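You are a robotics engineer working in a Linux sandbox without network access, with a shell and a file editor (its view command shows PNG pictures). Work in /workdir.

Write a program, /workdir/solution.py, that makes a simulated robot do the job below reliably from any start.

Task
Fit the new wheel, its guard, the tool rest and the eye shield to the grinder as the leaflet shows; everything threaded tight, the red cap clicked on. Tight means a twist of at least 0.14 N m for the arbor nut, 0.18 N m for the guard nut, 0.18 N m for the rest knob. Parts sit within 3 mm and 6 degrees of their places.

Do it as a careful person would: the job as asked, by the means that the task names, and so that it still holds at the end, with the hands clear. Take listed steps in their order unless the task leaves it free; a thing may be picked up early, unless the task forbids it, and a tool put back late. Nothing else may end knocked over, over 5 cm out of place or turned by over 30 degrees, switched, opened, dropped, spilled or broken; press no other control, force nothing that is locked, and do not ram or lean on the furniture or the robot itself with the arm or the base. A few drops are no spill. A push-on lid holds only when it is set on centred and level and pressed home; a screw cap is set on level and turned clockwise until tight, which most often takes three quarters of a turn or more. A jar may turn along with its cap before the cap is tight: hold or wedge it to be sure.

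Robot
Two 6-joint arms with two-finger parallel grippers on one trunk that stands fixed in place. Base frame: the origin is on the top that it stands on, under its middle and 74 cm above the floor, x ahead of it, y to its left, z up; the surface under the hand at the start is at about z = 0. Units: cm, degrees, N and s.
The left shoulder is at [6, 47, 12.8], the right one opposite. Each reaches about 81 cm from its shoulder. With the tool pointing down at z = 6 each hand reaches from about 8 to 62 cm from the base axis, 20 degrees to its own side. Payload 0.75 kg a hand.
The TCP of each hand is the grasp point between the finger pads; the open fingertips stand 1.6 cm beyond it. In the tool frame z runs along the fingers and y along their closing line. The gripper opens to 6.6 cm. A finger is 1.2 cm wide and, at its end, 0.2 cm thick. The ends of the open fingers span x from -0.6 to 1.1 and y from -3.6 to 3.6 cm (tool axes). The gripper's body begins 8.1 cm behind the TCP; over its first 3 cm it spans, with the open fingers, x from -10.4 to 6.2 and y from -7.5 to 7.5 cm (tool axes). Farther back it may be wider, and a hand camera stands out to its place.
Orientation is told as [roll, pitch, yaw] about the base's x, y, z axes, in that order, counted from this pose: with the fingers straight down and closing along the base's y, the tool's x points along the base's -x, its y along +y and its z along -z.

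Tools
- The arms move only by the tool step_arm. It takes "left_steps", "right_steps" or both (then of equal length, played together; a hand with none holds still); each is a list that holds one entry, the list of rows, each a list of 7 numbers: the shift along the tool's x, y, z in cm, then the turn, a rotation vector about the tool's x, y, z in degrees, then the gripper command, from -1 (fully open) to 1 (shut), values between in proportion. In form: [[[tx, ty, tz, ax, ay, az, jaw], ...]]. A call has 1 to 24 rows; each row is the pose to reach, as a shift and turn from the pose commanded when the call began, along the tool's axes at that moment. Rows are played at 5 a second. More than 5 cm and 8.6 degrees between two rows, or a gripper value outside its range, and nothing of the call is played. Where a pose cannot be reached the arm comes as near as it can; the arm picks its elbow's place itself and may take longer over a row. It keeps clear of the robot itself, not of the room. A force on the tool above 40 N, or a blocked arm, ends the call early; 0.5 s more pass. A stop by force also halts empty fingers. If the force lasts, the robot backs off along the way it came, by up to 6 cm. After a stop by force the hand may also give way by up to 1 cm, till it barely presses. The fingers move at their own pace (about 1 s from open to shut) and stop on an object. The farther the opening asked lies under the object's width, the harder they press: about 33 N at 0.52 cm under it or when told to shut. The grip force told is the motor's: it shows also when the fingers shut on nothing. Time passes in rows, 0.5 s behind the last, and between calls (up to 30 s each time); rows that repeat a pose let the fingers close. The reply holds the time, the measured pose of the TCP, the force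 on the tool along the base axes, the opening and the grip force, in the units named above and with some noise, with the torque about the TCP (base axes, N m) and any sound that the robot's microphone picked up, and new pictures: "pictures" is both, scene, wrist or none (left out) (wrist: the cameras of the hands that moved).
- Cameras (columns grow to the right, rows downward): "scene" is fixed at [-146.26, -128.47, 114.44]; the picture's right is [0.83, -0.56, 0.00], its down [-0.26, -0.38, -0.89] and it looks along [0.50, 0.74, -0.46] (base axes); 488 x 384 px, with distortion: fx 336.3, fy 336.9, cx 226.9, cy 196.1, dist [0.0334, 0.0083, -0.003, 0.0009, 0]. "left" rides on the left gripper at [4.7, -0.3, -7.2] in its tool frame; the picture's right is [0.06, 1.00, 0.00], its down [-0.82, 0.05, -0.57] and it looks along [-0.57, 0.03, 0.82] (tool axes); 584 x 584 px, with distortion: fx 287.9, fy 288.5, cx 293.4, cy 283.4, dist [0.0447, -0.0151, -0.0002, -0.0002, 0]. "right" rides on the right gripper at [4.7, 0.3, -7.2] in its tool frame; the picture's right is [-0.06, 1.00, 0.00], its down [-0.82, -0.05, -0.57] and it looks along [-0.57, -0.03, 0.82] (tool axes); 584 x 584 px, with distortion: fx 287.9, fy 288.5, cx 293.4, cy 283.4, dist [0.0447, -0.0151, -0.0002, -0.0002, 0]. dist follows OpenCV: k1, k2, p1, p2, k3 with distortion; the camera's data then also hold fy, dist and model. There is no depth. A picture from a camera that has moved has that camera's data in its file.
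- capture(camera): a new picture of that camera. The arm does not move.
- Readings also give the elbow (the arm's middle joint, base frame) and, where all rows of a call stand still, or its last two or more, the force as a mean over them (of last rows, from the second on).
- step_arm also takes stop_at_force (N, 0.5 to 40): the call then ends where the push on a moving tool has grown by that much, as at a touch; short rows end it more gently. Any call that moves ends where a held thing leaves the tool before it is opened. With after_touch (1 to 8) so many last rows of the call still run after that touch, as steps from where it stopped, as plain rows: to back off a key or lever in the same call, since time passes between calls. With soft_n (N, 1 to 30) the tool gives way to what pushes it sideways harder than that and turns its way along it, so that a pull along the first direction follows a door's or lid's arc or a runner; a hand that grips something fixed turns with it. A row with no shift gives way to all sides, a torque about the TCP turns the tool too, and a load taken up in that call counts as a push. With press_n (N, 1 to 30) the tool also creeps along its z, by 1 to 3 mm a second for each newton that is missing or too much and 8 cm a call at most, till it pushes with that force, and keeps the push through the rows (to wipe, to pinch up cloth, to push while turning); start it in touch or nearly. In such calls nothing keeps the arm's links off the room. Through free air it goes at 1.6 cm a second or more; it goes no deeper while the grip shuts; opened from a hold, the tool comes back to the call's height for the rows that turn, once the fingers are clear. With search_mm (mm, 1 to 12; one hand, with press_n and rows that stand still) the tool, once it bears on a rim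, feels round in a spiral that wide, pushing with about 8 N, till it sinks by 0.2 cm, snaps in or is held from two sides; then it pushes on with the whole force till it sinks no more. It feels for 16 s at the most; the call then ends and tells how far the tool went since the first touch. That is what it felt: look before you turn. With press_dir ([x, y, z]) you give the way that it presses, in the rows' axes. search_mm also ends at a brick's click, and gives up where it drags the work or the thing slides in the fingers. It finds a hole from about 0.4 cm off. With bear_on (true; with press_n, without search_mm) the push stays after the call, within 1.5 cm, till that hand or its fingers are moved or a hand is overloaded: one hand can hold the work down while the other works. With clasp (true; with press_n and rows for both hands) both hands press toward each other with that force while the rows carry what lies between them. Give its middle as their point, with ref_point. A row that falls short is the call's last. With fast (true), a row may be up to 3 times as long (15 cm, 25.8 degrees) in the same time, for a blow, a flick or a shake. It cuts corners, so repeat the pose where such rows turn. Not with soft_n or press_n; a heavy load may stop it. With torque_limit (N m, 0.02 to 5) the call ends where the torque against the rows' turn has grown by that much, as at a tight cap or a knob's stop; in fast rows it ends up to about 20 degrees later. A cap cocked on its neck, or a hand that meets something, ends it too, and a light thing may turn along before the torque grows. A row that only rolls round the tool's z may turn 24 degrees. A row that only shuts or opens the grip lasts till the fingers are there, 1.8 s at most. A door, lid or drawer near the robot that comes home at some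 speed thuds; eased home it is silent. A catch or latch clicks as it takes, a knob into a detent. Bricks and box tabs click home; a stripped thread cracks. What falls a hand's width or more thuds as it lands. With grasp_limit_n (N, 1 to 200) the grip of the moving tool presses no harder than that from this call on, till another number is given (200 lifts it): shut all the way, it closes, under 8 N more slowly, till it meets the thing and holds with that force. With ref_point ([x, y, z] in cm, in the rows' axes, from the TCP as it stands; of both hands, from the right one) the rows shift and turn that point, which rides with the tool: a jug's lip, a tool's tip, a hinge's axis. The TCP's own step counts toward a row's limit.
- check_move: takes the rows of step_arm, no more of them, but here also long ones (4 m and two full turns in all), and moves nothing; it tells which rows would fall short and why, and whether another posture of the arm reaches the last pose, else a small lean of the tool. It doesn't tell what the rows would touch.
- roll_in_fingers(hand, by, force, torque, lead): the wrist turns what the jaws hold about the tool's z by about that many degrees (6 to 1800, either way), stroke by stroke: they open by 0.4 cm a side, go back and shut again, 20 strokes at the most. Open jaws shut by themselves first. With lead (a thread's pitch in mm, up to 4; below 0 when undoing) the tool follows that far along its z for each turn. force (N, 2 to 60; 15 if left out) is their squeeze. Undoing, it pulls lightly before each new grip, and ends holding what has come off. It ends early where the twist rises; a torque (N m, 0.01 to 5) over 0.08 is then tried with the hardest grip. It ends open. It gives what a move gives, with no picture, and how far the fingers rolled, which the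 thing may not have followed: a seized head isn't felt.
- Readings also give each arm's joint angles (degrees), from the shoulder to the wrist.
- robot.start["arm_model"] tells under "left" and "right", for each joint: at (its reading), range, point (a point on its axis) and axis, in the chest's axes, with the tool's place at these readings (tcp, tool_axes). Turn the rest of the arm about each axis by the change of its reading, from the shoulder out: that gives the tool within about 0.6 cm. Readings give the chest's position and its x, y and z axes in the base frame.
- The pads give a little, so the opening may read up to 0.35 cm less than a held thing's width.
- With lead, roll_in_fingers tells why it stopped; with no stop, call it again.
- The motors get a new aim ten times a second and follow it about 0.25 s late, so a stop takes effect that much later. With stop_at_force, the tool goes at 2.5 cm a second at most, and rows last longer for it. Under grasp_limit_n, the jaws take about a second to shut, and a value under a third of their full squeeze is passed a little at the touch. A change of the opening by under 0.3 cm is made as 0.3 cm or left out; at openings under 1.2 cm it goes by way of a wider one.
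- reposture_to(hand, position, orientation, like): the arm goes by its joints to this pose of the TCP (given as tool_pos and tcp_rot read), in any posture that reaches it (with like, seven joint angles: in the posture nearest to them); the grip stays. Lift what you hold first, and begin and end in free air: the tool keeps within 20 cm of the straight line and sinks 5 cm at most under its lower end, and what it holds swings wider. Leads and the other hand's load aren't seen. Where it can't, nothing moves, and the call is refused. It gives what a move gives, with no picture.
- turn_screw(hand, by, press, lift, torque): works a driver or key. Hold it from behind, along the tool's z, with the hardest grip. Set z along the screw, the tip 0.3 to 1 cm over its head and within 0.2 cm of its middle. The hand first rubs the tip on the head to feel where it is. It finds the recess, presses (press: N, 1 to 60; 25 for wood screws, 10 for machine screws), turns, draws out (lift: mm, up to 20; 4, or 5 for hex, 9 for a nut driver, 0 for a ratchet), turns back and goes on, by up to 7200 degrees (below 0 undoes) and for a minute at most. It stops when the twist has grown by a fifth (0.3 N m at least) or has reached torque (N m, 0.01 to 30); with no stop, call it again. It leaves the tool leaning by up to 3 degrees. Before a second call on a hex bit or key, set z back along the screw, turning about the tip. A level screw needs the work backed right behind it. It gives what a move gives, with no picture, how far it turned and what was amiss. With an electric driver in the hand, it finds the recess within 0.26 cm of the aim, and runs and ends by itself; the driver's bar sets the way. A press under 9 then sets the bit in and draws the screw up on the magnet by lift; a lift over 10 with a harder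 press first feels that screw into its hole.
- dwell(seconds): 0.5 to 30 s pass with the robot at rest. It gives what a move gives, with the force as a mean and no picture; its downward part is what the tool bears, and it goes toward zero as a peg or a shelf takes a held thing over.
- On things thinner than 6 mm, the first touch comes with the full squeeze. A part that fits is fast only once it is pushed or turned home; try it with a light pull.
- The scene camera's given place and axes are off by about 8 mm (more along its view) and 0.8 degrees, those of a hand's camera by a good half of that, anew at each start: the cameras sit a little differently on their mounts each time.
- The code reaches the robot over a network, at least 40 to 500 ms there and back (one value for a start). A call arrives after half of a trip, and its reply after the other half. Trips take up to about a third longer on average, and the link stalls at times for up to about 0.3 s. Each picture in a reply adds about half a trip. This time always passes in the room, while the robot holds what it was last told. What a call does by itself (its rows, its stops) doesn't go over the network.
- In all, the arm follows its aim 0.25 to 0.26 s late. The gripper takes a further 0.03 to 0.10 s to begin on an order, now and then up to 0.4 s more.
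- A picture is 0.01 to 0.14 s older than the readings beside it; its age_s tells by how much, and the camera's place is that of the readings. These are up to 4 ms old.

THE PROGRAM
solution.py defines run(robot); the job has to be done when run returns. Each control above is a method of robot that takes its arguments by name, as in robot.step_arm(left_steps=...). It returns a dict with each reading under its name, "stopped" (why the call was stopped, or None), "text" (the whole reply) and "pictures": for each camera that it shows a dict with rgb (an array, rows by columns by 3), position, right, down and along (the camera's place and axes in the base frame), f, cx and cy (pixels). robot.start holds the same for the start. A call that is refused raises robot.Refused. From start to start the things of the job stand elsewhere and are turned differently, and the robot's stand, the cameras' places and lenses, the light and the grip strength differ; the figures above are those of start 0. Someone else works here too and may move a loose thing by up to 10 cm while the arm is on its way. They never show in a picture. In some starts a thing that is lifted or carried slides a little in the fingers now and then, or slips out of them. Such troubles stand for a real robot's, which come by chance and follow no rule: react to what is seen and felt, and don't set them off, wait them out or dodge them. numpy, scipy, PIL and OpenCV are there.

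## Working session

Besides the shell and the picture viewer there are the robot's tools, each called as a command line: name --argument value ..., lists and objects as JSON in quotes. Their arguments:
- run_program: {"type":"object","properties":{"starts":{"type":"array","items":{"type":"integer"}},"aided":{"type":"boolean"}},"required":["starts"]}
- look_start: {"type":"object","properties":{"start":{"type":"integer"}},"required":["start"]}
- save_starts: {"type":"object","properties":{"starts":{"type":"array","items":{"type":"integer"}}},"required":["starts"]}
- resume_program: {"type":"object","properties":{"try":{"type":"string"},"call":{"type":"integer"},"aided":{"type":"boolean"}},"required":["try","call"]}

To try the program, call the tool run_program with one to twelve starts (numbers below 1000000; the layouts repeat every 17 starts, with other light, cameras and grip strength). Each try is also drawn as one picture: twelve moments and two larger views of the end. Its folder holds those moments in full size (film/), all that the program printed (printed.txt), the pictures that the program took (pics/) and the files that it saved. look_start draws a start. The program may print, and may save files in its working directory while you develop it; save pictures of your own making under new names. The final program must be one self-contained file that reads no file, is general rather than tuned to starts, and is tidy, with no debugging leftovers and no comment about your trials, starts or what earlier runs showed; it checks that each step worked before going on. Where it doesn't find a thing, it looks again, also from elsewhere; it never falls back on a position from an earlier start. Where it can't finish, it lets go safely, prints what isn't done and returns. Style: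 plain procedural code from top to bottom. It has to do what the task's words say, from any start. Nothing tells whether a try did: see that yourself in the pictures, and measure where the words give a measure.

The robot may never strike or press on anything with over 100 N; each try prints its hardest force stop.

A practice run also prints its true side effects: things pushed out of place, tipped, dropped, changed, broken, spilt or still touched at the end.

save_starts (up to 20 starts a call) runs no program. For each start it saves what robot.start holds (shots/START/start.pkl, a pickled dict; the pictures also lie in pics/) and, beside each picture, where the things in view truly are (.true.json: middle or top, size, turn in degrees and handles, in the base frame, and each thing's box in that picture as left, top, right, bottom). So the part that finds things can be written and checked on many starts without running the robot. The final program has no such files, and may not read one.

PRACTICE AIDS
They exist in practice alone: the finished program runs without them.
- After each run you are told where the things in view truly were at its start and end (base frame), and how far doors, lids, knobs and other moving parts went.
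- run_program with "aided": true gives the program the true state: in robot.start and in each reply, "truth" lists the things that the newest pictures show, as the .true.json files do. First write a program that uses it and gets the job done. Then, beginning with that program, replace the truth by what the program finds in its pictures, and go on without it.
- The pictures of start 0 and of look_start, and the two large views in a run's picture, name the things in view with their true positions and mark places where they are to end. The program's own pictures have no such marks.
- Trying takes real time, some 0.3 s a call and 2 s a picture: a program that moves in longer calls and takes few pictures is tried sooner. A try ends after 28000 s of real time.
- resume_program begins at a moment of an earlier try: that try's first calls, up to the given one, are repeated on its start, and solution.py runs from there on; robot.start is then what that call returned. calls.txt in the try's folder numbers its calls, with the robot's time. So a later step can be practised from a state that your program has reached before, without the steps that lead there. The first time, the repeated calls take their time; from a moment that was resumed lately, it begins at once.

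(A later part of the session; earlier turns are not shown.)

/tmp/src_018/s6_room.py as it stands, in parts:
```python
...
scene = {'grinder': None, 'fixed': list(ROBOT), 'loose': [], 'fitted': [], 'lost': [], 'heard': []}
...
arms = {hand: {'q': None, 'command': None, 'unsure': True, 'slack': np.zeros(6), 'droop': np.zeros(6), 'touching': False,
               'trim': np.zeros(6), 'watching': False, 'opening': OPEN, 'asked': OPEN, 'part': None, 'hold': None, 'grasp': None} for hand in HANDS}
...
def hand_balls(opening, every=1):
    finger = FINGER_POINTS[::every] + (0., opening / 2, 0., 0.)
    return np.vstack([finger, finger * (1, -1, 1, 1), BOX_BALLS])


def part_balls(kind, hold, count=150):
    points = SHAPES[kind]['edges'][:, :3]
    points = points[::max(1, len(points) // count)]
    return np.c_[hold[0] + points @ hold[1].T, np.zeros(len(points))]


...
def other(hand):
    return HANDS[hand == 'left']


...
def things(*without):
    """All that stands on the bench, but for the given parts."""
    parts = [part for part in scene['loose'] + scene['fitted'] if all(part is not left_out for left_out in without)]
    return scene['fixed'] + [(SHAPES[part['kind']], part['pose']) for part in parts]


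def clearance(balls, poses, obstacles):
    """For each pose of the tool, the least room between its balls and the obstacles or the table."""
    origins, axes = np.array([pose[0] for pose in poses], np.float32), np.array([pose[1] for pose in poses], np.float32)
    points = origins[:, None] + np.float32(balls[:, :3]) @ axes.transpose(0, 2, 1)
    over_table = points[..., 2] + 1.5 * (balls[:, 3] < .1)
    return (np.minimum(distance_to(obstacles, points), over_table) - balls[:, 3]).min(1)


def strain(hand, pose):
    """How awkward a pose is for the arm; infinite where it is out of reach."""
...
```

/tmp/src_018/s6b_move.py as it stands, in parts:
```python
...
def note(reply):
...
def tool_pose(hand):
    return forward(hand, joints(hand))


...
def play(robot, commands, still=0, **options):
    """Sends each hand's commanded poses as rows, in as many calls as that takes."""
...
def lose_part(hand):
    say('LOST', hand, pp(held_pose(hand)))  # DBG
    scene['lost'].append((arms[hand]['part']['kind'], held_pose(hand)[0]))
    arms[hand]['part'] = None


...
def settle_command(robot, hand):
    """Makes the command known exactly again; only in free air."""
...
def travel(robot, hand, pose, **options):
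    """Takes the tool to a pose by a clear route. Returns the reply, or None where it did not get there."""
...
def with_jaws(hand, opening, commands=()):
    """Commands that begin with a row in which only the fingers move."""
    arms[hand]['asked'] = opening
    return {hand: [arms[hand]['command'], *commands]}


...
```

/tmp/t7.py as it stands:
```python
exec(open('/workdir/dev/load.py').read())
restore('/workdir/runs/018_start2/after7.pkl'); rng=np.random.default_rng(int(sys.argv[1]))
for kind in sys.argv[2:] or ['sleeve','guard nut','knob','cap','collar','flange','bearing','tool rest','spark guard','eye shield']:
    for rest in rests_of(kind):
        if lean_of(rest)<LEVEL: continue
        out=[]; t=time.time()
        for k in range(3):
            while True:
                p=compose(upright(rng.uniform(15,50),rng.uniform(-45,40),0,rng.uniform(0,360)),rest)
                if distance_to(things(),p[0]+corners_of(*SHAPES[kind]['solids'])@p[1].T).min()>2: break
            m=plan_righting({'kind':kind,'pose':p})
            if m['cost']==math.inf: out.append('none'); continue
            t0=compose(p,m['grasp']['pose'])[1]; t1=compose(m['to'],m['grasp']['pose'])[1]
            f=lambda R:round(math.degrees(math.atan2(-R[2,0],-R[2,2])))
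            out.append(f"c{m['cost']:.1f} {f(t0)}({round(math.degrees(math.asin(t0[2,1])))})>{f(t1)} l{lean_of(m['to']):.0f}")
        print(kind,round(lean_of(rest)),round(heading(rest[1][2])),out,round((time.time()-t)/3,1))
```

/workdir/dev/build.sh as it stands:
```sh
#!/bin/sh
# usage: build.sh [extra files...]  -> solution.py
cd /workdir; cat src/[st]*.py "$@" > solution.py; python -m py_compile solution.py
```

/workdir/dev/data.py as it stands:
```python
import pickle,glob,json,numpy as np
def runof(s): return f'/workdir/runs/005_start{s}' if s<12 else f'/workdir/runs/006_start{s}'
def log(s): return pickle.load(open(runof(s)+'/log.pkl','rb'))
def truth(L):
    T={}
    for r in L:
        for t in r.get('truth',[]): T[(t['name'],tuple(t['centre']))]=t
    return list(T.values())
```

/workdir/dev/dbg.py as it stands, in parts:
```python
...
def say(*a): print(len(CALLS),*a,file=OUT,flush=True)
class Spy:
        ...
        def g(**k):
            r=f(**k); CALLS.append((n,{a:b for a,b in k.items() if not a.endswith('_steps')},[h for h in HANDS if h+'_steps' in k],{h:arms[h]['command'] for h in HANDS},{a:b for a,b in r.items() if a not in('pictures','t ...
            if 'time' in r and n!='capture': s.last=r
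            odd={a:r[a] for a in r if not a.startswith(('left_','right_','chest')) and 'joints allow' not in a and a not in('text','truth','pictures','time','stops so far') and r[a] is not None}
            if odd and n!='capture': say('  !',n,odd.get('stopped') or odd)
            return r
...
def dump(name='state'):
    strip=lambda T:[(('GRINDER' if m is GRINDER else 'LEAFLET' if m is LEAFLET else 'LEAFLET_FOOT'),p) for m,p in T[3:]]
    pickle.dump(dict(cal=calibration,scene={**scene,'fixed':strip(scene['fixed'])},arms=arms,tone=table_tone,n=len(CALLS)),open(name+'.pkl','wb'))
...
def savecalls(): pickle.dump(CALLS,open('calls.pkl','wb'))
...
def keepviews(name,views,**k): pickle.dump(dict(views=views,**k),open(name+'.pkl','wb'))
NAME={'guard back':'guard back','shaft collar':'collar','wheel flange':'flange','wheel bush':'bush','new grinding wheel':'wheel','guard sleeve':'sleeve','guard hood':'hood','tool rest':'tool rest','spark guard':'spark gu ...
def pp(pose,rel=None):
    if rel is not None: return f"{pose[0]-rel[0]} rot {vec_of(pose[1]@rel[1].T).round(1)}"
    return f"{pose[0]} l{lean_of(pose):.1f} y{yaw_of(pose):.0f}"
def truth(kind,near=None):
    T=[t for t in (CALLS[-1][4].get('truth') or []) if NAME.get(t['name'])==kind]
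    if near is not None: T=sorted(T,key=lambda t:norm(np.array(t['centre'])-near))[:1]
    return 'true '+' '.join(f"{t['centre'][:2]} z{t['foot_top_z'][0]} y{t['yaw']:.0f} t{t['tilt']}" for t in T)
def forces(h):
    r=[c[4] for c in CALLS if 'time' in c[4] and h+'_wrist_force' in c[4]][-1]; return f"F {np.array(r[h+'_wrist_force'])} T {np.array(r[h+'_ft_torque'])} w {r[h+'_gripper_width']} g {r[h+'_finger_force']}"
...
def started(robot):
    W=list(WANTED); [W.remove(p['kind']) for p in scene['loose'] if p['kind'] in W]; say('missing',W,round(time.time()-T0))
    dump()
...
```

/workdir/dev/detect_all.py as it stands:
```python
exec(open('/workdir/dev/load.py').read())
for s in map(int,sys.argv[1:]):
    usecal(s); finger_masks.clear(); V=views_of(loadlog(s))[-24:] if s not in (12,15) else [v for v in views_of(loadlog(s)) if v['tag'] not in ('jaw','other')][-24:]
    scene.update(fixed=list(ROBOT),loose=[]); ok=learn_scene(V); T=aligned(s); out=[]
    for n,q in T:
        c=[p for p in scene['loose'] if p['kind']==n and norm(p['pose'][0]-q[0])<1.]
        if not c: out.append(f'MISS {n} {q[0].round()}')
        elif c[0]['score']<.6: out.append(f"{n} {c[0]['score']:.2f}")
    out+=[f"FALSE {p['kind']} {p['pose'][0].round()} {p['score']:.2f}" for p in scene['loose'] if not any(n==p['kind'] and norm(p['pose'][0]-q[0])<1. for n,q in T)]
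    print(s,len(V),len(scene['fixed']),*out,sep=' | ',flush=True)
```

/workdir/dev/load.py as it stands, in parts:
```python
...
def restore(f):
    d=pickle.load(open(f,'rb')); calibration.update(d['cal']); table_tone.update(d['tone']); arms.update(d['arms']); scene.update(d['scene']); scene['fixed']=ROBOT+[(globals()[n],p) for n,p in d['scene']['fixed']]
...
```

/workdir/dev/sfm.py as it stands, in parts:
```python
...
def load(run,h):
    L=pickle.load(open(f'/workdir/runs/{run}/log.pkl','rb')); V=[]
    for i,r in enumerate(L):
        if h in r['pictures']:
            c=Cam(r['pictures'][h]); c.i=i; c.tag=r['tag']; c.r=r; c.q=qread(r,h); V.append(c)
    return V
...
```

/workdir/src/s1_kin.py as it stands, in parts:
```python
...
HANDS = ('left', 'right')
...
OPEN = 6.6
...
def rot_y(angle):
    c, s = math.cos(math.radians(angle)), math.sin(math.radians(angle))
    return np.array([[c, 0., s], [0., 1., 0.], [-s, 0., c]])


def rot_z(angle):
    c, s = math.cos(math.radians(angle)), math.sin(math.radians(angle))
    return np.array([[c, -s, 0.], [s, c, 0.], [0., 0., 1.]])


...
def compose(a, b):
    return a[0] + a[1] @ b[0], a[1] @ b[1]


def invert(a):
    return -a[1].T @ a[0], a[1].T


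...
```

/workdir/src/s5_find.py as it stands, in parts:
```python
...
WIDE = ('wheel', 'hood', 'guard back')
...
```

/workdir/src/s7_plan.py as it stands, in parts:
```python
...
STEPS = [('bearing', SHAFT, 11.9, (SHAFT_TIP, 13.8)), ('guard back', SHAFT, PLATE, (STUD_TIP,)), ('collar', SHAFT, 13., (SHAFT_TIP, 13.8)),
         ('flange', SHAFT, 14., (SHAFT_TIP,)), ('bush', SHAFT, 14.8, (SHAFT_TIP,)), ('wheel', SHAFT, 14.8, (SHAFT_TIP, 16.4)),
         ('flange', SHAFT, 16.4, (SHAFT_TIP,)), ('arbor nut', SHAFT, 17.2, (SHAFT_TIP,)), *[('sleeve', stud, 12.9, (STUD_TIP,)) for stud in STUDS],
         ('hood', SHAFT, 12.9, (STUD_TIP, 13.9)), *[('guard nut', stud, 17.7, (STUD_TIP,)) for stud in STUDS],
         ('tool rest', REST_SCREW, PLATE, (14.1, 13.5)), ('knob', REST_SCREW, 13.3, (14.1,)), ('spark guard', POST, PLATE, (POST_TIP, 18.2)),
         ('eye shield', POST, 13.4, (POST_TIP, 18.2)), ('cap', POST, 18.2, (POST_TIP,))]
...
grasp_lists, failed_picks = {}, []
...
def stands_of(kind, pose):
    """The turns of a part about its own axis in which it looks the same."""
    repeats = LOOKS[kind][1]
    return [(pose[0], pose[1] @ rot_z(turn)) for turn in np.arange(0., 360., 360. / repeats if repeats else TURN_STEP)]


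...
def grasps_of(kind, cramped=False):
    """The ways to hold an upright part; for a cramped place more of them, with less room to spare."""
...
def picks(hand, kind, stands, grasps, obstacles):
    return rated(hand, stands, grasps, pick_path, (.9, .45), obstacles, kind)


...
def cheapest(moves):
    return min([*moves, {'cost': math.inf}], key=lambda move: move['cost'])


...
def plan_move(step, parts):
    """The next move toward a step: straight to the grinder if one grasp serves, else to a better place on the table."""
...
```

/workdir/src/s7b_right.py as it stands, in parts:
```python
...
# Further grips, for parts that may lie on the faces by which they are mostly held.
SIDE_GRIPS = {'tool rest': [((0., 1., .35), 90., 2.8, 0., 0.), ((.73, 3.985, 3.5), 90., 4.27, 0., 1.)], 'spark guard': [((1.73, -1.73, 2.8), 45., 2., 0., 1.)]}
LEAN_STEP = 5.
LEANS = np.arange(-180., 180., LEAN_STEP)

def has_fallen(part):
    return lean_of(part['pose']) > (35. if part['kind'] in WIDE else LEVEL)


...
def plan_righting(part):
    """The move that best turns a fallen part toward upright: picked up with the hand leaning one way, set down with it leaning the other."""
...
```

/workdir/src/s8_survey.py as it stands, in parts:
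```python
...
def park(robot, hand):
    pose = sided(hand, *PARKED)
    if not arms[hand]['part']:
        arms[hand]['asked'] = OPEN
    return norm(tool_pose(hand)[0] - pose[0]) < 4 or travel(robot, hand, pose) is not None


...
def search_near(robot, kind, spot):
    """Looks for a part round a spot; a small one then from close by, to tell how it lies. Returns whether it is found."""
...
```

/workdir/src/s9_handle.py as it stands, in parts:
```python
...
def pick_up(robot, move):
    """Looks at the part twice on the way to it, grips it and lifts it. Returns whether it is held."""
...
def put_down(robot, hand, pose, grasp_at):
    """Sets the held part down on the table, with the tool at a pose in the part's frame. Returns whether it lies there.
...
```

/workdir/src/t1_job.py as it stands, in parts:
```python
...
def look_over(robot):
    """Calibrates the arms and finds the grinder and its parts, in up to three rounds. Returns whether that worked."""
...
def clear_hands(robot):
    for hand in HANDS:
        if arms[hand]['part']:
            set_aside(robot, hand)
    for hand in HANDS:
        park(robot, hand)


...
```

```bash
cd /workdir && python - <<'E'
p='src/s7b_right.py'; s=open(p).read()
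a=s.index('SIDE_GRIPS ='); b=s.index('LEAN_STEP =')
s=s[:a]+'''SIDE_GRIPS = {'tool rest': [((0., 1., .35), 90., 2.8, 0., 0.), ((.73, 3.985, 3.5), 90., 4.27, 0., 1.)],
              'spark guard': [((-.45, -.22, .4), 0., 2.65, 0., 1.), ((.22, .45, .4), 90., 2.65, 0., 1.)]}
'''+s[b:]
s=s.replace("LEAN_STEP = 5.\nLEANS = np.arange(-180., 180., LEAN_STEP)","LEANS = np.arange(-180., 180., 5.)")
open(p,'w').write(s)
E
python /tmp/t7.py 1 'spark guard'
cat >> dev/dbg.py <<'E'
def searched(kind,spot,views,found):
    say('search',kind,spot,len(views),[(round(float(s),2),pp(p)) for s,p in found[:3]],truth(kind,found[0][1][0] if found else spot))
    keepviews(f'search{len(CALLS):03d}',views,kind=kind,spot=spot,found=found[:3],truth=[t for c in CALLS[-6:] for t in c[4].get('truth') or [] if NAME.get(t['name'])==kind]); dump(f'scene{len(CALLS):03d}')
E
cat > dev/drop.py <<'E'


def run(robot):
    robot=Spy(robot); note(robot.start)
    for hand in HANDS: settle_command(robot,hand)
    if not look_over(robot): return
    clear_hands(robot); started(robot)
    S=int(os.getcwd().split('start')[-1].split('_')[0]); rng=np.random.default_rng(S)
    X=['knob','cap','tool rest','spark guard','eye shield','wheel','knob','cap','flange','tool rest','spark guard','eye shield','collar','bush','arbor nut','bearing','guard back']
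    for kind in ['sleeve','guard nut']+[X[(S*5+k*3)%len(X)] for k in range(9)]:
        if time.time()-T0>2300: break
        failed_picks.clear(); moves=[]
        for part in [p for p in scene['loose'] if p['kind']==kind and not has_fallen(p)]:
            G=grasps_of(kind)
            for hand in HANDS:
                moves+=[{'cost':g['cost']+t[0]+rng.random(),'hand':hand,'part':part,'grasp':g,'stand':t[1],'opening':t[2]} for g,t in zip(G,picks(hand,kind,stands_of(kind,part['pose']),G,things(part)))]
        move=cheapest(moves)
        if move['cost']==math.inf: say('#### skip',kind); continue
        hand=move['hand']; park(robot,other(hand)); say('####',kind,round(time.time()-T0))
        if pick_up(robot,move):
            here=tool_pose(hand)
            for k in range(200):
                a=rng.uniform(0,360); R=rot_z(rng.uniform(-40,40))@rot_z(a)@rot_y(rng.uniform(5,15) if kind in WIDE else rng.uniform(45,80))@rot_z(-a)@here[1]
                pose=here[0]+(*rng.normal(size=2)*1.5,rng.uniform(-2,2)+k*.02),R
                if strain(hand,pose)<3 and clearance(np.vstack([hand_balls(OPEN),part_balls(kind,arms[hand]['hold'])]),[pose],things())[0]>.8 and travel(robot,hand,pose): break
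            if arms[hand]['part']:
                lose_part(hand); play(robot,with_jaws(hand,OPEN),still=4)
        for k in range(6):
            while scene['lost']:
                ok=search_near(robot,*scene['lost'].pop())
            F=[p for p in scene['loose'] if p['kind']==kind and has_fallen(p)]
            if not F or k==5: say('#### result',kind,k,'fallen' if F else 'upright' if ok else 'notfound',truth(kind,scene['loose'][-1]['pose'][0]) if ok else ''); break
            move=cheapest(plan_righting(p) for p in F)
            if move['cost']==math.inf: say('#### result',kind,k,'noplan'); F[0]['kind']=kind; break
            hand=move['hand']; t0=compose(move['stand'],move['grasp']['pose'])[1]; t1=compose(move['to'],move['grasp']['pose'])[1]; f=lambda R:round(math.degrees(math.atan2(-R[2,0],-R[2,2])))
            say('=====',kind,round(move['cost'],1),hand,f"{f(t0)}({round(math.degrees(math.asin(t0[2,1])))})>{f(t1)}",pp(move['stand']),'to',pp(move['to']))
            park(robot,other(hand))
            if pick_up(robot,move):
                say('picked',forces(hand),pp(arms[hand]['hold'],invert(move['grasp']['pose'])))
                if not put_down(robot,hand,move['to'],invert(arms[hand]['hold'])) and arms[hand]['part']:
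                    say('not put'); lose_part(hand); play(robot,with_jaws(hand,OPEN),still=4)
        savecalls()
    clear_hands(robot); savecalls(); dump('end'); print('done')
E
sh dev/build.sh dev/dbg.py dev/drop.py && python dev/detect_all.py 2>&1 | tail -8
```

```text
spark guard 91 -155 ['c4.4 -11(-25)>55 l25', 'c4.5 -21(-25)>55 l15', 'c7.5 36(25)>-40 l15'] 0.4
spark guard 91 65 ['c3.6 -36(25)>50 l5', 'c2.8 -41(25)>45 l5', 'c3.6 -26(25)>50 l15'] 0.4
spark guard 121 -90 ['c18.6 -39(0)>-40 l120', 'c5.7 50(-37)>-55 l25', 'c7.7 0(37)>75 l55'] 0.3
spark guard 121 0 ['c18.0 -9(0)>-10 l120', 'c6.6 -5(-37)>75 l50', 'c7.7 -15(-37)>60 l55'] 0.3
spark guard 131 -45 ['c3.6 26(0)>-55 l50', 'c3.7 21(0)>-55 l55', 'c2.7 -41(0)>60 l30'] 0.5
spark guard 90 135 ['c1.5 -5(0)>65 l20', 'c0.3 -25(0)>65 l0', 'c8.1 0(45)>-45 l45'] 0.4
```

```bash
cd /workdir && cat dev/detect_all.py | head -30
```

```text
exec(open('/workdir/dev/load.py').read())
for s in map(int,sys.argv[1:]):
    usecal(s); finger_masks.clear(); V=views_of(loadlog(s))[-24:] if s not in (12,15) else [v for v in views_of(loadlog(s)) if v['tag'] not in ('jaw','other')][-24:]
    scene.update(fixed=list(ROBOT),loose=[]); ok=learn_scene(V); T=aligned(s); out=[]
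    for n,q in T:
        c=[p for p in scene['loose'] if p['kind']==n and norm(p['pose'][0]-q[0])<1.]
        if not c: out.append(f'MISS {n} {q[0].round()}')
        elif c[0]['score']<.6: out.append(f"{n} {c[0]['score']:.2f}")
    out+=[f"FALSE {p['kind']} {p['pose'][0].round()} {p['score']:.2f}" for p in scene['loose'] if not any(n==p['kind'] and norm(p['pose'][0]-q[0])<1. for n,q in T)]
    print(s,len(V),len(scene['fixed']),*out,sep=' | ',flush=True)
```

```bash
cd /workdir && sed -i "/elif c\[0\]\['score'\]/d; s/ {p\['score'\]:.2f}//" dev/detect_all.py && (OMP_NUM_THREADS=1 python dev/detect_all.py 0 1 2 3 4 5 > /tmp/a.txt 2>&1 & OMP_NUM_THREADS=1 python dev/detect_all.py 6 7 8 9 10 11 > /tmp/b.txt 2>&1; wait; cat /tmp/a.txt /tmp/b.txt); python - <<'E'
exec(open('/workdir/dev/load.py').read())
restore('/workdir/runs/018_start2/state.pkl')
for st in STEPS[:8]+STEPS[11:13]+STEPS[15:]:
    t=time.time(); m=plan_move(st,[p for p in scene['loose'] if p['kind']==st[0]]); print(st[0],round(m['cost'],1),m.get('staged',''),round(time.time()-t,1),end=' | ')
    scene['loose']=[p for p in scene['loose'] if p is not m.get('part')]
E
```

```text
0 | 24 | 6
1 | 24 | 6 | FALSE block [49. 13.  0.]
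2 | 24 | 6
3 | 24 | 6
4 | 24 | 6
5 | 24 | 6
6 | 24 | 6
7 | 24 | 6 | FALSE peg board [ 32. -34.  -0.]
8 | 24 | 6
9 | 24 | 6
10 | 24 | 6
11 | 24 | 6
bearing 1.0  0.6 | guard back 0.2  0.6 | collar 0.7  0.6 | flange 0.2  0.6 | bush 2.8  0.9 | wheel 2.9  0.8 | flange 0.2  0.4 | arbor nut 0.3  0.7 | hood 1.1  0.4 | guard nut 1.3  1.1 | tool rest 1.4  0.0 | knob 0.0  4.2 | spark guard 6.3 True 0.9 | eye shield 0.2  0.1 | cap 0.2  0.8 | 
```

run_program --starts '[0,1,2,3,4,5,6,7,8,9,10,11]' --aided true

```text
start 0: the program ran to its end; ended at 1418 s after 355 calls; force stops 1, the hardest at 40 N; side effects: arbor thumb2 on the floor; picture: runs/019_start0/film.png
truly, at the start (base frame, cm): guard back middle [43.6, 15.4, 0.7], turned -164.0 degrees; shaft collar middle [40.6, 32.4, 0.5], turned -14.0 degrees; wheel flange middle [62.2, 29.7, 0.4], turned -133.0 degrees; wheel flange middle [26.5, -2.1, 0.4], turned -116.0 degrees; wheel bush middle [29.3, -15.0, 0.8], turned 111.0 degrees; new grinding wheel middle [25.9, 23.5, 3.8], turned -127.0 degrees; guard sleeve middle [14.5, -16.2, 2.3], turned -147.0 degrees; guard sleeve middle [41.0, -34.6, 2.3], turned 60.0 degrees; guard sleeve middle [19.5, -25.2, 2.3], turned -26.0 degrees; guard hood middle [45.0, -22.1, 3.1], turned -91.0 degrees; tool rest middle [22.8, -15.1, 2.6], turned -92.0 degrees; spark guard middle [42.5, -40.0, 2.1], turned 72.0 degrees; eye shield middle [26.7, 44.2, 2.4], turned 16.0 degrees; arbor nut middle [49.9, 1.3, 0.6], turned -168.0 degrees; guard nut middle [27.8, -22.1, 0.8], turned 156.0 degrees; guard nut middle [26.2, 5.5, 0.8], turned -110.0 degrees
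truly, at the end (base frame, cm): guard back middle [43.6, 15.4, 0.7], turned -164.0 degrees; wheel flange middle [26.5, -2.1, 0.4], turned -116.0 degrees; wheel bush middle [29.3, -15.0, 0.8], turned 111.0 degrees; new grinding wheel middle [25.9, 23.5, 3.8], turned -127.0 degrees; guard sleeve middle [40.2, -37.1, 0.6], turned -16.0 degrees; guard sleeve middle [19.5, -25.3, 2.3], turned -26.0 degrees; guard hood middle [45.0, -22.1, 3.1], turned -91.0 degrees; tool rest middle [13.3, -6.8, 2.6], turned 139.0 degrees; spark guard middle [42.8, -35.0, 2.1], turned 37.0 degrees; eye shield middle [39.4, 32.2, 2.4], turned -142.0 degrees; arbor nut middle [49.9, 1.3, 0.6], turned -168.0 degrees; guard nut middle [27.8, -22.1, 0.8], turned 156.0 degrees; guard nut middle [26.2, 5.5, 0.8], turned -110.0 degrees; rest knob middle [12.8, -20.3, 1.3], turned 134.0 degrees; post cap middle [24.5, -32.3, 0.8], turned 30.0 degrees; peg board middle [36.8, -39.5, 1.4], turned -90.0 degrees
done

start 1: the program ran to its end; ended at 1445 s after 377 calls; force stops 0; side effects: none; picture: runs/019_start1/film.png
truly, at the start (base frame, cm): guard back middle [54.8, -9.0, 0.7], turned 126.0 degrees; wheel flange middle [34.3, 15.6, 0.4], turned -145.0 degrees; wheel bush middle [23.3, -20.7, 0.8], turned 78.0 degrees; new grinding wheel middle [49.3, 13.2, 3.8], turned -113.0 degrees; guard sleeve middle [43.5, -71.1, 2.3], turned -9.0 degrees; guard sleeve middle [20.7, -56.3, 2.3], turned -179.0 degrees; guard sleeve middle [28.2, -45.9, 2.3], turned 173.0 degrees; guard hood middle [45.7, -43.5, 3.1], turned -90.0 degrees; spark guard middle [29.9, -62.3, 2.1], turned 146.0 degrees; eye shield middle [17.7, -12.7, 2.4], turned -26.0 degrees; arbor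 nut middle [25.2, -32.6, 0.6], turned -69.0 degrees; guard nut middle [32.9, -43.2, 0.8], turned -89.0 degrees; guard nut middle [12.4, -64.0, 0.8], turned 16.0 degrees; rest knob middle [20.9, -38.5, 1.3], turned 129.0 degrees; swivel head middle [40.0, 49.5, 3.3], turned -90.0 degrees; peg board middle [36.8, -59.5, 1.4], turned -90.0 degrees
truly, at the end (base frame, cm): guard back middle [54.8, -9.0, 0.7], turned 126.0 degrees; shaft collar middle [32.6, -9.9, 0.5], turned -92.0 degrees; wheel flange middle [31.8, 0.7, 0.4], turned 68.0 degrees; wheel bush middle [23.3, -20.7, 0.8], turned 78.0 degrees; guard sleeve middle [43.5, -71.1, 2.3], turned -9.0 degrees; guard sleeve middle [20.7, -56.3, 2.3], turned -179.0 degrees; guard sleeve middle [33.5, -36.3, 0.6], turned -32.0 degrees; guard hood middle [45.7, -43.5, 3.1], turned -90.0 degrees; tool rest middle [16.0, 5.7, 2.6], turned -20.0 degrees; spark guard middle [27.6, -60.2, 2.1], turned 164.0 degrees; eye shield middle [11.3, -6.4, 0.8], turned -22.0 degrees; arbor nut middle [12.2, -17.9, 0.6], turned -28.0 degrees; guard nut middle [32.9, -43.2, 0.8], turned -89.0 degrees; guard nut middle [12.4, -64.0, 0.8], turned 16.0 degrees; rest knob middle [20.3, -29.7, 1.3], turned 55.0 degrees; swivel head middle [40.0, 49.5, 3.3], turned -90.0 degrees
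done

start 2: the program ran to its end; ended at 1363 s after 365 calls; force stops 0; side effects: none; picture: runs/019_start2/film.png
truly, at the start (base frame, cm): motor bearing middle [22.1, 38.1, 0.6], turned 21.0 degrees; guard back middle [38.2, 23.5, 0.7], turned -90.0 degrees; wheel flange middle [46.1, 50.4, 0.4], turned 73.0 degrees; wheel flange middle [20.8, 23.0, 0.4], turned -117.0 degrees; wheel bush middle [44.4, 7.9, 0.8], turned 132.0 degrees; new grinding wheel middle [32.1, 39.4, 3.8], turned -79.0 degrees; guard sleeve middle [29.9, -26.6, 2.3], turned -136.0 degrees; guard sleeve middle [22.4, -40.4, 2.3], turned 14.0 degrees; guard sleeve middle [14.4, -26.1, 2.3], turned -155.0 degrees; guard hood middle [36.7, -15.2, 3.1], turned -92.0 degrees; tool rest middle [41.5, -41.2, 2.6], turned -93.0 degrees; spark guard middle [20.6, 0.9, 2.1], turned -15.0 degrees; eye shield middle [56.4, 27.2, 2.4], turned 17.0 degrees; arbor nut middle [50.6, 6.0, 0.6], turned -43.0 degrees; guard nut middle [16.7, 12.3, 0.8], turned 46.0 degrees; guard nut middle [25.1, -6.0, 0.8], turned 72.0 degrees
truly, at the end (base frame, cm): guard back middle [38.2, 23.5, 0.7], turned -97.0 degrees; wheel flange middle [46.1, 50.4, 0.4], turned 73.0 degrees; wheel flange middle [20.3, 26.1, 0.4], turned -65.0 degrees; wheel bush middle [45.0, -6.2, 0.8], turned 73.0 degrees; new grinding wheel middle [30.8, 43.7, 2.9], turned -119.0 degrees; guard sleeve middle [22.2, -24.0, 2.3], turned -127.0 degrees; guard sleeve middle [22.4, -40.4, 2.3], turned 14.0 degrees; guard sleeve middle [14.4, -26.1, 2.3], turned -155.0 degrees; guard hood middle [36.7, -15.2, 3.1], turned -92.0 degrees; tool rest middle [15.4, -1.1, 2.6], turned 29.0 degrees; spark guard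 middle [26.1, 7.0, 1.0], turned 163.0 degrees; eye shield middle [11.8, 14.4, 2.4], turned -69.0 degrees; arbor nut middle [58.3, 8.1, 1.5], turned -36.0 degrees; guard nut middle [25.1, -6.0, 0.8], turned 72.0 degrees; guard nut middle [18.1, -14.0, 0.8], turned -46.0 degrees; rest knob middle [40.3, -28.6, 1.3], turned -126.0 degrees
done

start 3: the program ran to its end; ended at 1384 s after 367 calls; force stops 0; side effects: none; picture: runs/019_start3/film.png
truly, at the start (base frame, cm): motor bearing middle [16.4, 9.9, 0.6], turned -94.0 degrees; guard back middle [40.7, 17.5, 0.7], turned -125.0 degrees; wheel flange middle [23.7, 16.8, 0.4], turned 15.0 degrees; wheel flange middle [4.1, 15.4, 0.4], turned 25.0 degrees; new grinding wheel middle [52.1, 36.1, 3.8], turned -102.0 degrees; guard sleeve middle [23.7, -36.9, 2.3], turned 81.0 degrees; guard sleeve middle [39.4, -45.9, 3.5], turned 52.0 degrees; guard sleeve middle [33.9, -48.0, 2.3], turned -64.0 degrees; guard hood middle [44.9, -23.0, 3.1], turned -89.0 degrees; tool rest middle [25.7, -21.7, 2.6], turned 107.0 degrees; spark guard middle [27.4, -51.9, 2.1], turned -154.0 degrees; eye shield middle [20.8, 33.0, 2.4], turned 31.0 degrees; guard nut middle [30.7, -13.6, 0.8], turned -11.0 degrees; guard nut middle [31.8, -32.3, 0.8], turned -54.0 degrees; guard nut middle [51.1, -37.3, 0.8], turned 163.0 degrees; peg board middle [40.4, -40.6, 1.4], turned -109.0 degrees
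truly, at the end (base frame, cm): motor bearing middle [24.3, 10.1, 0.6], turned -126.0 degrees; guard back middle [40.2, 14.9, 0.7], turned -146.0 degrees; shaft collar middle [24.9, -8.3, 0.5], turned -87.0 degrees; wheel flange middle [4.1, 15.4, 0.4], turned 25.0 degrees; new grinding wheel middle [51.9, 35.6, 3.8], turned -103.0 degrees; guard sleeve middle [23.7, -36.9, 2.3], turned 81.0 degrees; guard sleeve middle [39.4, -45.9, 3.5], turned 52.0 degrees; guard sleeve middle [14.0, -15.4, 0.6], turned 85.0 degrees; guard hood middle [44.9, -23.0, 3.1], turned -89.0 degrees; tool rest middle [31.6, -37.2, 2.6], turned -64.0 degrees; spark guard middle [18.8, -43.2, 1.0], turned -158.0 degrees; eye shield middle [16.2, 28.7, 2.4], turned 40.0 degrees; guard nut middle [30.7, -13.6, 0.8], turned -11.0 degrees; guard nut middle [51.1, -37.3, 0.8], turned 163.0 degrees; rest knob middle [12.6, -22.5, 1.3], turned 77.0 degrees; peg board middle [40.4, -40.6, 1.4], turned -109.0 degrees
done

start 4: the program ran to its end; ended at 1621 s after 409 calls; force stops 0; side effects: none; picture: runs/019_start4/film.png
truly, at the start (base frame, cm): motor bearing middle [15.1, -3.0, 0.6], turned 95.0 degrees; guard back middle [55.5, 17.5, 0.7], turned -82.0 degrees; shaft collar middle [27.2, -19.0, 0.5], turned 71.0 degrees; wheel flange middle [37.2, 8.8, 0.4], turned 42.0 degrees; wheel flange middle [29.3, 5.2, 0.4], turned -18.0 degrees; new grinding wheel middle [33.4, 25.6, 3.8], turned -57.0 degrees; guard sleeve middle [32.5, -17.2, 2.3], turned 92.0 degrees; guard sleeve middle [39.8, -50.4, 2.3], turned 16.0 degrees; guard sleeve middle [35.7, -22.1, 2.3], turned -134.0 degrees; guard hood middle [45.7, -23.5, 3.1], turned -90.0 degrees; tool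 rest middle [25.9, -27.6, 2.6], turned 23.0 degrees; spark guard middle [28.9, -11.7, 2.1], turned -118.0 degrees; eye shield middle [8.2, 26.7, 2.4], turned 125.0 degrees; arbor nut middle [20.7, 19.1, 0.6], turned -70.0 degrees; guard nut middle [47.1, -35.4, 0.8], turned -138.0 degrees; post cap middle [34.3, -18.7, 0.7], turned -4.0 degrees
truly, at the end (base frame, cm): motor bearing middle [19.9, 6.6, 0.6], turned -10.0 degrees; guard back middle [55.5, 17.5, 0.7], turned -82.0 degrees; shaft collar middle [22.8, -16.2, 0.5], turned 25.0 degrees; wheel flange middle [37.2, 8.8, 0.4], turned 42.0 degrees; wheel flange middle [29.3, 5.2, 0.4], turned -18.0 degrees; wheel bush middle [18.2, 10.5, 0.8], turned 126.0 degrees; new grinding wheel middle [33.4, 25.6, 3.8], turned -57.0 degrees; guard sleeve middle [32.5, -17.2, 2.3], turned 92.0 degrees; guard sleeve middle [17.8, -11.9, 2.3], turned 118.0 degrees; guard hood middle [45.6, -23.5, 3.1], turned -89.0 degrees; tool rest middle [24.9, -30.9, 2.6], turned -151.0 degrees; spark guard middle [45.5, 29.3, 2.1], turned -104.0 degrees; eye shield middle [12.4, -7.4, 0.7], turned 150.0 degrees; guard nut middle [13.4, -19.9, 0.8], turned 158.0 degrees; guard nut middle [15.5, -33.7, 0.8], turned 103.0 degrees; guard nut middle [47.1, -35.4, 0.8], turned -138.0 degrees
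done

start 5: the program ran to its end; ended at 1492 s after 390 calls; force stops 0; side effects: arbor arbor on the floor; picture: runs/019_start5/film.png
truly, at the start (base frame, cm): guard back middle [47.5, 24.5, 0.7], turned -5.0 degrees; shaft collar middle [47.3, 11.6, 0.5], turned 35.0 degrees; wheel flange middle [25.0, 19.9, 0.4], turned 146.0 degrees; wheel flange middle [33.4, 17.9, 0.4], turned -3.0 degrees; wheel bush middle [26.6, 5.8, 0.8], turned -100.0 degrees; new grinding wheel middle [45.2, 42.5, 3.8], turned -86.0 degrees; guard sleeve middle [27.1, -21.1, 2.3], turned -5.0 degrees; guard sleeve middle [25.6, -38.5, 2.3], turned -131.0 degrees; guard sleeve middle [24.3, -24.2, 2.3], turned 106.0 degrees; guard hood middle [38.2, -16.6, 3.1], turned -97.0 degrees; tool rest middle [12.9, -27.1, 2.6], turned -62.0 degrees; spark guard middle [19.7, -18.2, 2.1], turned 142.0 degrees; eye shield middle [23.2, 39.9, 2.4], turned -56.0 degrees; arbor nut middle [24.0, -6.2, 0.6], turned 67.0 degrees; guard nut middle [39.7, 12.0, 0.8], turned -47.0 degrees; guard nut middle [16.9, -5.4, 0.8], turned -137.0 degrees
truly, at the end (base frame, cm): motor bearing middle [6.1, 28.4, 0.6], turned 178.0 degrees; guard back middle [47.5, 24.5, 0.7], turned -5.0 degrees; shaft collar middle [50.4, 11.3, 0.5], turned 46.0 degrees; wheel flange middle [25.1, 20.3, 0.4], turned 142.0 degrees; wheel flange middle [33.4, 17.9, 0.4], turned -3.0 degrees; wheel bush middle [26.6, 5.8, 0.8], turned -100.0 degrees; new grinding wheel middle [45.2, 42.5, 3.8], turned -86.0 degrees; guard sleeve middle [27.1, -21.1, 2.3], turned -5.0 degrees; guard sleeve middle [24.3, -24.2, 2.3], turned 106.0 degrees; guard hood middle [41.2, -16.6, 3.1], turned -96.0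 degrees; tool rest middle [5.5, -33.7, 2.6], turned -108.0 degrees; spark guard middle [17.5, -18.4, 2.1], turned 126.0 degrees; eye shield middle [26.7, 35.5, 2.4], turned -120.0 degrees; guard nut middle [39.7, 12.0, 0.8], turned -47.0 degrees; guard nut middle [14.0, 19.7, 0.8], turned 173.0 degrees; guard nut middle [21.6, 12.6, 0.8], turned 0.0 degrees
done

start 6: the program ran to its end; ended at 1546 s after 421 calls; force stops 2, the hardest at 42 N; side effects: none; picture: runs/019_start6/film.png
truly, at the start (base frame, cm): motor bearing middle [24.1, 5.9, 0.6], turned -21.0 degrees; guard back middle [47.3, 20.2, 0.7], turned 163.0 degrees; shaft collar middle [19.6, -1.3, 0.5], turned -49.0 degrees; wheel flange middle [8.2, 8.5, 0.4], turned -135.0 degrees; wheel flange middle [33.0, 14.4, 0.4], turned 178.0 degrees; new grinding wheel middle [30.1, 41.5, 3.8], turned -105.0 degrees; guard sleeve middle [36.4, -46.0, 2.3], turned 84.0 degrees; guard hood middle [40.2, -17.6, 3.1], turned -89.0 degrees; tool rest middle [19.7, -17.3, 2.6], turned 131.0 degrees; spark guard middle [29.0, -46.4, 2.1], turned 114.0 degrees; eye shield middle [0.4, 19.6, 2.4], turned -55.0 degrees; arbor nut middle [18.0, 4.8, 0.6], turned -107.0 degrees; guard nut middle [20.5, -10.0, 0.8], turned -58.0 degrees; guard nut middle [27.2, 12.4, 0.8], turned 78.0 degrees; guard nut middle [49.6, 0.0, 0.8], turned -19.0 degrees; rest knob middle [44.8, -31.7, 1.3], turned -131.0 degrees
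truly, at the end (base frame, cm): motor bearing middle [24.4, 6.3, 0.6], turned -20.0 degrees; guard back middle [48.4, 19.7, 0.7], turned -172.0 degrees; shaft collar middle [19.6, -1.3, 0.5], turned -49.0 degrees; wheel flange middle [5.6, 4.1, 0.4], turned -153.0 degrees; wheel flange middle [33.0, 14.4, 0.4], turned 178.0 degrees; wheel bush middle [14.5, -12.3, 1.2], turned 110.0 degrees; new grinding wheel middle [27.8, 42.7, 2.5], turned -101.0 degrees; guard sleeve middle [16.2, -9.9, 0.6], turned 102.0 degrees; guard sleeve middle [36.4, -46.0, 2.3], turned 84.0 degrees; guard sleeve middle [15.8, -39.4, 2.3], turned 36.0 degrees; guard hood middle [40.2, -17.6, 3.1], turned -89.0 degrees; tool rest middle [22.2, -13.0, 2.6], turned 179.0 degrees; spark guard middle [11.9, -21.5, 2.1], turned 148.0 degrees; eye shield middle [47.7, 33.4, 0.7], turned -29.0 degrees; arbor nut middle [22.2, -0.2, 0.6], turned -125.0 degrees; guard nut middle [19.8, -29.9, 0.8], turned -57.0 degrees
done

start 7: the program ran to its end; ended at 2021 s after 537 calls; force stops 9, the hardest at 50 N; side effects: none; picture: runs/019_start7/film.png
truly, at the start (base frame, cm): motor bearing middle [15.5, 10.3, 0.6], turned -127.0 degrees; guard back middle [46.3, 28.7, 0.7], turned 178.0 degrees; shaft collar middle [23.9, 27.0, 0.5], turned -35.0 degrees; wheel flange middle [15.5, 35.3, 0.4], turned 106.0 degrees; wheel bush middle [51.2, 2.0, 0.8], turned 75.0 degrees; new grinding wheel middle [38.0, 42.6, 3.8], turned -72.0 degrees; guard sleeve middle [23.1, -3.1, 2.3], turned 24.0 degrees; guard sleeve middle [25.3, -45.7, 2.3], turned 22.0 degrees; guard hood middle [37.9, -13.8, 3.1], turned -76.0 degrees; tool rest middle [8.4, -17.4, 2.6], turned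 -115.0 degrees; spark guard middle [20.0, -39.8, 2.1], turned 64.0 degrees; eye shield middle [23.4, 41.6, 2.4], turned -170.0 degrees; arbor nut middle [22.6, 1.5, 0.6], turned 29.0 degrees; guard nut middle [39.2, -33.7, 0.8], turned -118.0 degrees; guard nut middle [23.1, -21.8, 0.8], turned -21.0 degrees; rest knob middle [8.9, -27.0, 1.3], turned 39.0 degrees
truly, at the end (base frame, cm): motor bearing middle [15.5, 10.3, 0.6], turned -127.0 degrees; guard back middle [46.3, 28.7, 0.7], turned 178.0 degrees; shaft collar middle [22.9, 25.6, 0.5], turned -39.0 degrees; wheel flange middle [15.5, 35.3, 0.4], turned 106.0 degrees; wheel bush middle [51.2, 2.0, 0.8], turned 75.0 degrees; new grinding wheel middle [38.0, 42.6, 3.8], turned -72.0 degrees; guard sleeve middle [23.1, -3.1, 2.3], turned 24.0 degrees; guard sleeve middle [21.0, -26.8, 2.3], turned -168.0 degrees; guard hood middle [37.9, -13.8, 3.1], turned -76.0 degrees; tool rest middle [8.4, -17.4, 2.6], turned -115.0 degrees; spark guard middle [15.1, -35.5, 1.0], turned 76.0 degrees; eye shield middle [24.7, 25.0, 1.1], turned 74.0 degrees; arbor nut middle [22.6, 1.5, 0.6], turned 29.0 degrees; guard nut middle [20.5, -12.4, 0.8], turned -27.0 degrees; guard nut middle [39.2, -33.7, 0.8], turned -118.0 degrees; guard nut middle [23.1, -21.8, 0.8], turned -21.0 degrees
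done

start 8: the program ran to its end; ended at 1263 s after 315 calls; force stops 1, the hardest at 40 N; side effects: none; picture: runs/019_start8/film.png
truly, at the start (base frame, cm): motor bearing middle [26.4, 11.4, 0.6], turned -2.0 degrees; guard back middle [52.5, 13.1, 0.7], turned -1.0 degrees; wheel flange middle [15.0, 16.7, 0.4], turned -46.0 degrees; wheel flange middle [36.3, 15.8, 0.4], turned -177.0 degrees; new grinding wheel middle [45.2, 37.2, 3.8], turned -112.0 degrees; guard sleeve middle [23.3, -36.4, 2.3], turned -104.0 degrees; guard sleeve middle [42.9, -50.3, 2.3], turned 55.0 degrees; guard hood middle [43.0, -21.7, 3.1], turned 99.0 degrees; tool rest middle [26.0, -20.0, 2.6], turned -3.0 degrees; spark guard middle [17.9, -36.0, 2.1], turned 172.0 degrees; eye shield middle [19.6, 7.1, 2.4], turned -167.0 degrees; arbor nut middle [34.1, 25.4, 0.6], turned -33.0 degrees; guard nut middle [22.1, -4.2, 0.8], turned -69.0 degrees; guard nut middle [27.3, -7.8, 0.8], turned 74.0 degrees; rest knob middle [49.3, -39.5, 1.3], turned -35.0 degrees; peg board middle [36.8, -39.5, 1.4], turned -90.0 degrees
truly, at the end (base frame, cm): 
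done

start 9: the program ran to its end; ended at 1397 s after 372 calls; force stops 0; side effects: arbor bearing is still touched; picture: runs/019_start9/film.png
truly, at the start (base frame, cm): motor bearing middle [26.9, 49.4, 0.6], turned -167.0 degrees; guard back middle [41.0, 24.3, 0.7], turned -83.0 degrees; shaft collar middle [22.7, 7.7, 0.5], turned -120.0 degrees; wheel flange middle [11.3, 32.6, 0.4], turned -59.0 degrees; wheel flange middle [4.4, 13.8, 0.4], turned -52.0 degrees; wheel bush middle [17.8, 9.8, 0.8], turned 29.0 degrees; new grinding wheel middle [38.2, 44.7, 3.8], turned -80.0 degrees; guard sleeve middle [23.4, 2.0, 2.3], turned -79.0 degrees; guard sleeve middle [31.0, -20.9, 2.3], turned 2.0 degrees; guard sleeve middle [19.5, -43.5, 2.3], turned 145.0 degrees; guard hood middle [40.7, -18.5, 3.1], turned -90.0 degrees; tool rest middle [29.0, -46.2, 2.6], turned 52.0 degrees; spark guard middle [15.1, -28.0, 2.1], turned 144.0 degrees; eye shield middle [25.0, 33.4, 2.4], turned 6.0 degrees; arbor nut middle [51.7, 5.2, 0.6], turned -88.0 degrees; guard nut middle [17.4, -34.1, 0.8], turned 10.0 degrees
truly, at the end (base frame, cm): motor bearing middle [17.1, 49.4, 1.8], turned -4.0 degrees; guard back middle [41.0, 24.3, 0.7], turned -83.0 degrees; wheel flange middle [11.3, 32.6, 0.4], turned -59.0 degrees; wheel flange middle [4.4, 13.8, 0.4], turned -52.0 degrees; new grinding wheel middle [38.2, 44.7, 3.8], turned -80.0 degrees; guard sleeve middle [23.0, -21.7, 2.3], turned 159.0 degrees; guard sleeve middle [31.0, -20.9, 2.3], turned 2.0 degrees; guard sleeve middle [19.5, -43.5, 2.3], turned 145.0 degrees; guard hood middle [40.7, -18.5, 3.1], turned -90.0 degrees; tool rest middle [10.0, -23.0, 2.6], turned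 159.0 degrees; spark guard middle [11.2, -34.9, 1.0], turned -155.0 degrees; eye shield middle [20.8, 35.5, 2.4], turned -41.0 degrees; arbor nut middle [45.2, -0.9, 0.6], turned -172.0 degrees; guard nut middle [17.4, -34.1, 0.8], turned 10.0 degrees; post cap middle [52.0, 25.6, 0.7], turned -100.0 degrees; peg board middle [31.1, -34.4, 1.4], turned -95.0 degrees
done

start 10: the program ran to its end; ended at 1106 s after 301 calls; force stops 0; side effects: none; picture: runs/019_start10/film.png
truly, at the start (base frame, cm): guard back middle [44.1, 24.2, 0.7], turned 12.0 degrees; shaft collar middle [25.1, 31.9, 0.5], turned -176.0 degrees; wheel flange middle [24.9, 24.3, 0.4], turned -95.0 degrees; wheel flange middle [19.5, 5.7, 0.4], turned 139.0 degrees; wheel bush middle [26.2, 17.2, 0.8], turned -100.0 degrees; new grinding wheel middle [40.7, 42.1, 3.8], turned -77.0 degrees; guard sleeve middle [46.9, -33.5, 2.3], turned -58.0 degrees; guard sleeve middle [39.9, -36.6, 3.5], turned 68.0 degrees; guard hood middle [45.7, -18.5, 3.1], turned -90.0 degrees; tool rest middle [24.6, -20.9, 2.6], turned -4.0 degrees; spark guard middle [28.7, -28.2, 2.1], turned -59.0 degrees; eye shield middle [16.7, 35.9, 2.4], turned -116.0 degrees; arbor nut middle [26.6, -13.8, 0.6], turned 79.0 degrees; guard nut middle [29.3, 8.0, 0.8], turned 98.0 degrees; guard nut middle [21.5, -9.6, 0.8], turned 27.0 degrees; guard nut middle [25.1, -36.5, 0.8], turned 95.0 degrees
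truly, at the end (base frame, cm): motor bearing middle [9.0, 22.2, 0.6], turned -100.0 degrees; guard back middle [42.5, 22.0, 0.7], turned 53.0 degrees; shaft collar middle [25.1, 31.9, 0.5], turned -176.0 degrees; wheel flange middle [24.9, 24.3, 0.4], turned -95.0 degrees; wheel flange middle [21.6, 4.8, 0.4], turned 127.0 degrees; wheel bush middle [26.2, 17.2, 0.8], turned -100.0 degrees; new grinding wheel middle [43.9, 42.2, 3.1], turned -50.0 degrees; guard sleeve middle [46.9, -33.5, 2.3], turned -58.0 degrees; guard sleeve middle [12.2, -14.1, 2.3], turned 180.0 degrees; guard hood middle [45.7, -18.5, 3.1], turned -90.0 degrees; tool rest middle [14.7, -27.4, 2.6], turned -109.0 degrees; spark guard middle [30.9, -27.5, 2.1], turned 90.0 degrees; eye shield middle [14.5, 35.0, 0.7], turned 121.0 degrees; arbor nut middle [23.5, -12.0, 0.6], turned 114.0 degrees; guard nut middle [26.8, -3.2, 0.8], turned 28.0 degrees; guard nut middle [27.1, -38.8, 0.8], turned 14.0 degrees
done

start 11: the program ran to its end; ended at 976 s after 248 calls; force stops 2, the hardest at 40 N; side effects: none; picture: runs/019_start11/film.png
truly, at the start (base frame, cm): motor bearing middle [9.9, -14.7, 0.6], turned 80.0 degrees; guard back middle [39.3, 15.7, 0.7], turned -83.0 degrees; wheel flange middle [23.1, 26.1, 0.4], turned -36.0 degrees; wheel flange middle [11.7, 35.5, 0.4], turned 152.0 degrees; new grinding wheel middle [33.2, 31.6, 3.8], turned -124.0 degrees; guard sleeve middle [33.3, -55.7, 2.3], turned 42.0 degrees; guard sleeve middle [40.8, -49.6, 2.3], turned -80.0 degrees; guard sleeve middle [43.0, -43.7, 2.3], turned -37.0 degrees; guard hood middle [40.7, -28.5, 3.1], turned -90.0 degrees; tool rest middle [20.9, -37.4, 2.6], turned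 -81.0 degrees; spark guard middle [23.4, -52.4, 2.1], turned 165.0 degrees; eye shield middle [-0.3, 12.7, 2.4], turned -121.0 degrees; post cap middle [20.2, 34.2, 0.7], turned 85.0 degrees; peg board middle [37.0, -44.7, 1.4], turned -79.0 degrees; wheel end leaflet middle [59.0, -35.2, 13.3], turned -90.0 degrees; wheel block middle [33.2, 31.6, 1.5], turned -124.0 degrees
truly, at the end (base frame, cm): motor bearing middle [9.9, -14.7, 0.6], turned 80.0 degrees; guard back middle [38.8, 14.7, 0.7], turned -99.0 degrees; shaft collar middle [24.0, 13.4, 0.5], turned 24.0 degrees; wheel flange middle [20.7, 26.1, 0.4], turned -96.0 degrees; wheel flange middle [11.7, 35.5, 0.4], turned 152.0 degrees; new grinding wheel middle [33.2, 31.6, 3.8], turned -124.0 degrees; guard sleeve middle [33.3, -55.7, 2.3], turned 42.0 degrees; guard sleeve middle [25.7, -24.1, 2.3], turned 46.0 degrees; guard sleeve middle [43.0, -43.7, 2.3], turned -37.0 degrees; guard hood middle [40.7, -28.5, 3.1], turned -90.0 degrees; tool rest middle [26.6, -39.1, 2.6], turned -166.0 degrees; spark guard middle [21.5, -52.8, 2.1], turned 132.0 degrees; eye shield middle [11.5, 19.4, 2.4], turned 176.0 degrees; rest knob middle [20.3, -15.9, 1.3], turned -75.0 degrees; post cap middle [20.2, 34.2, 0.7], turned 85.0 degrees; wheel block middle [33.2, 31.6, 1.5], turned -124.0 degrees
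done
```

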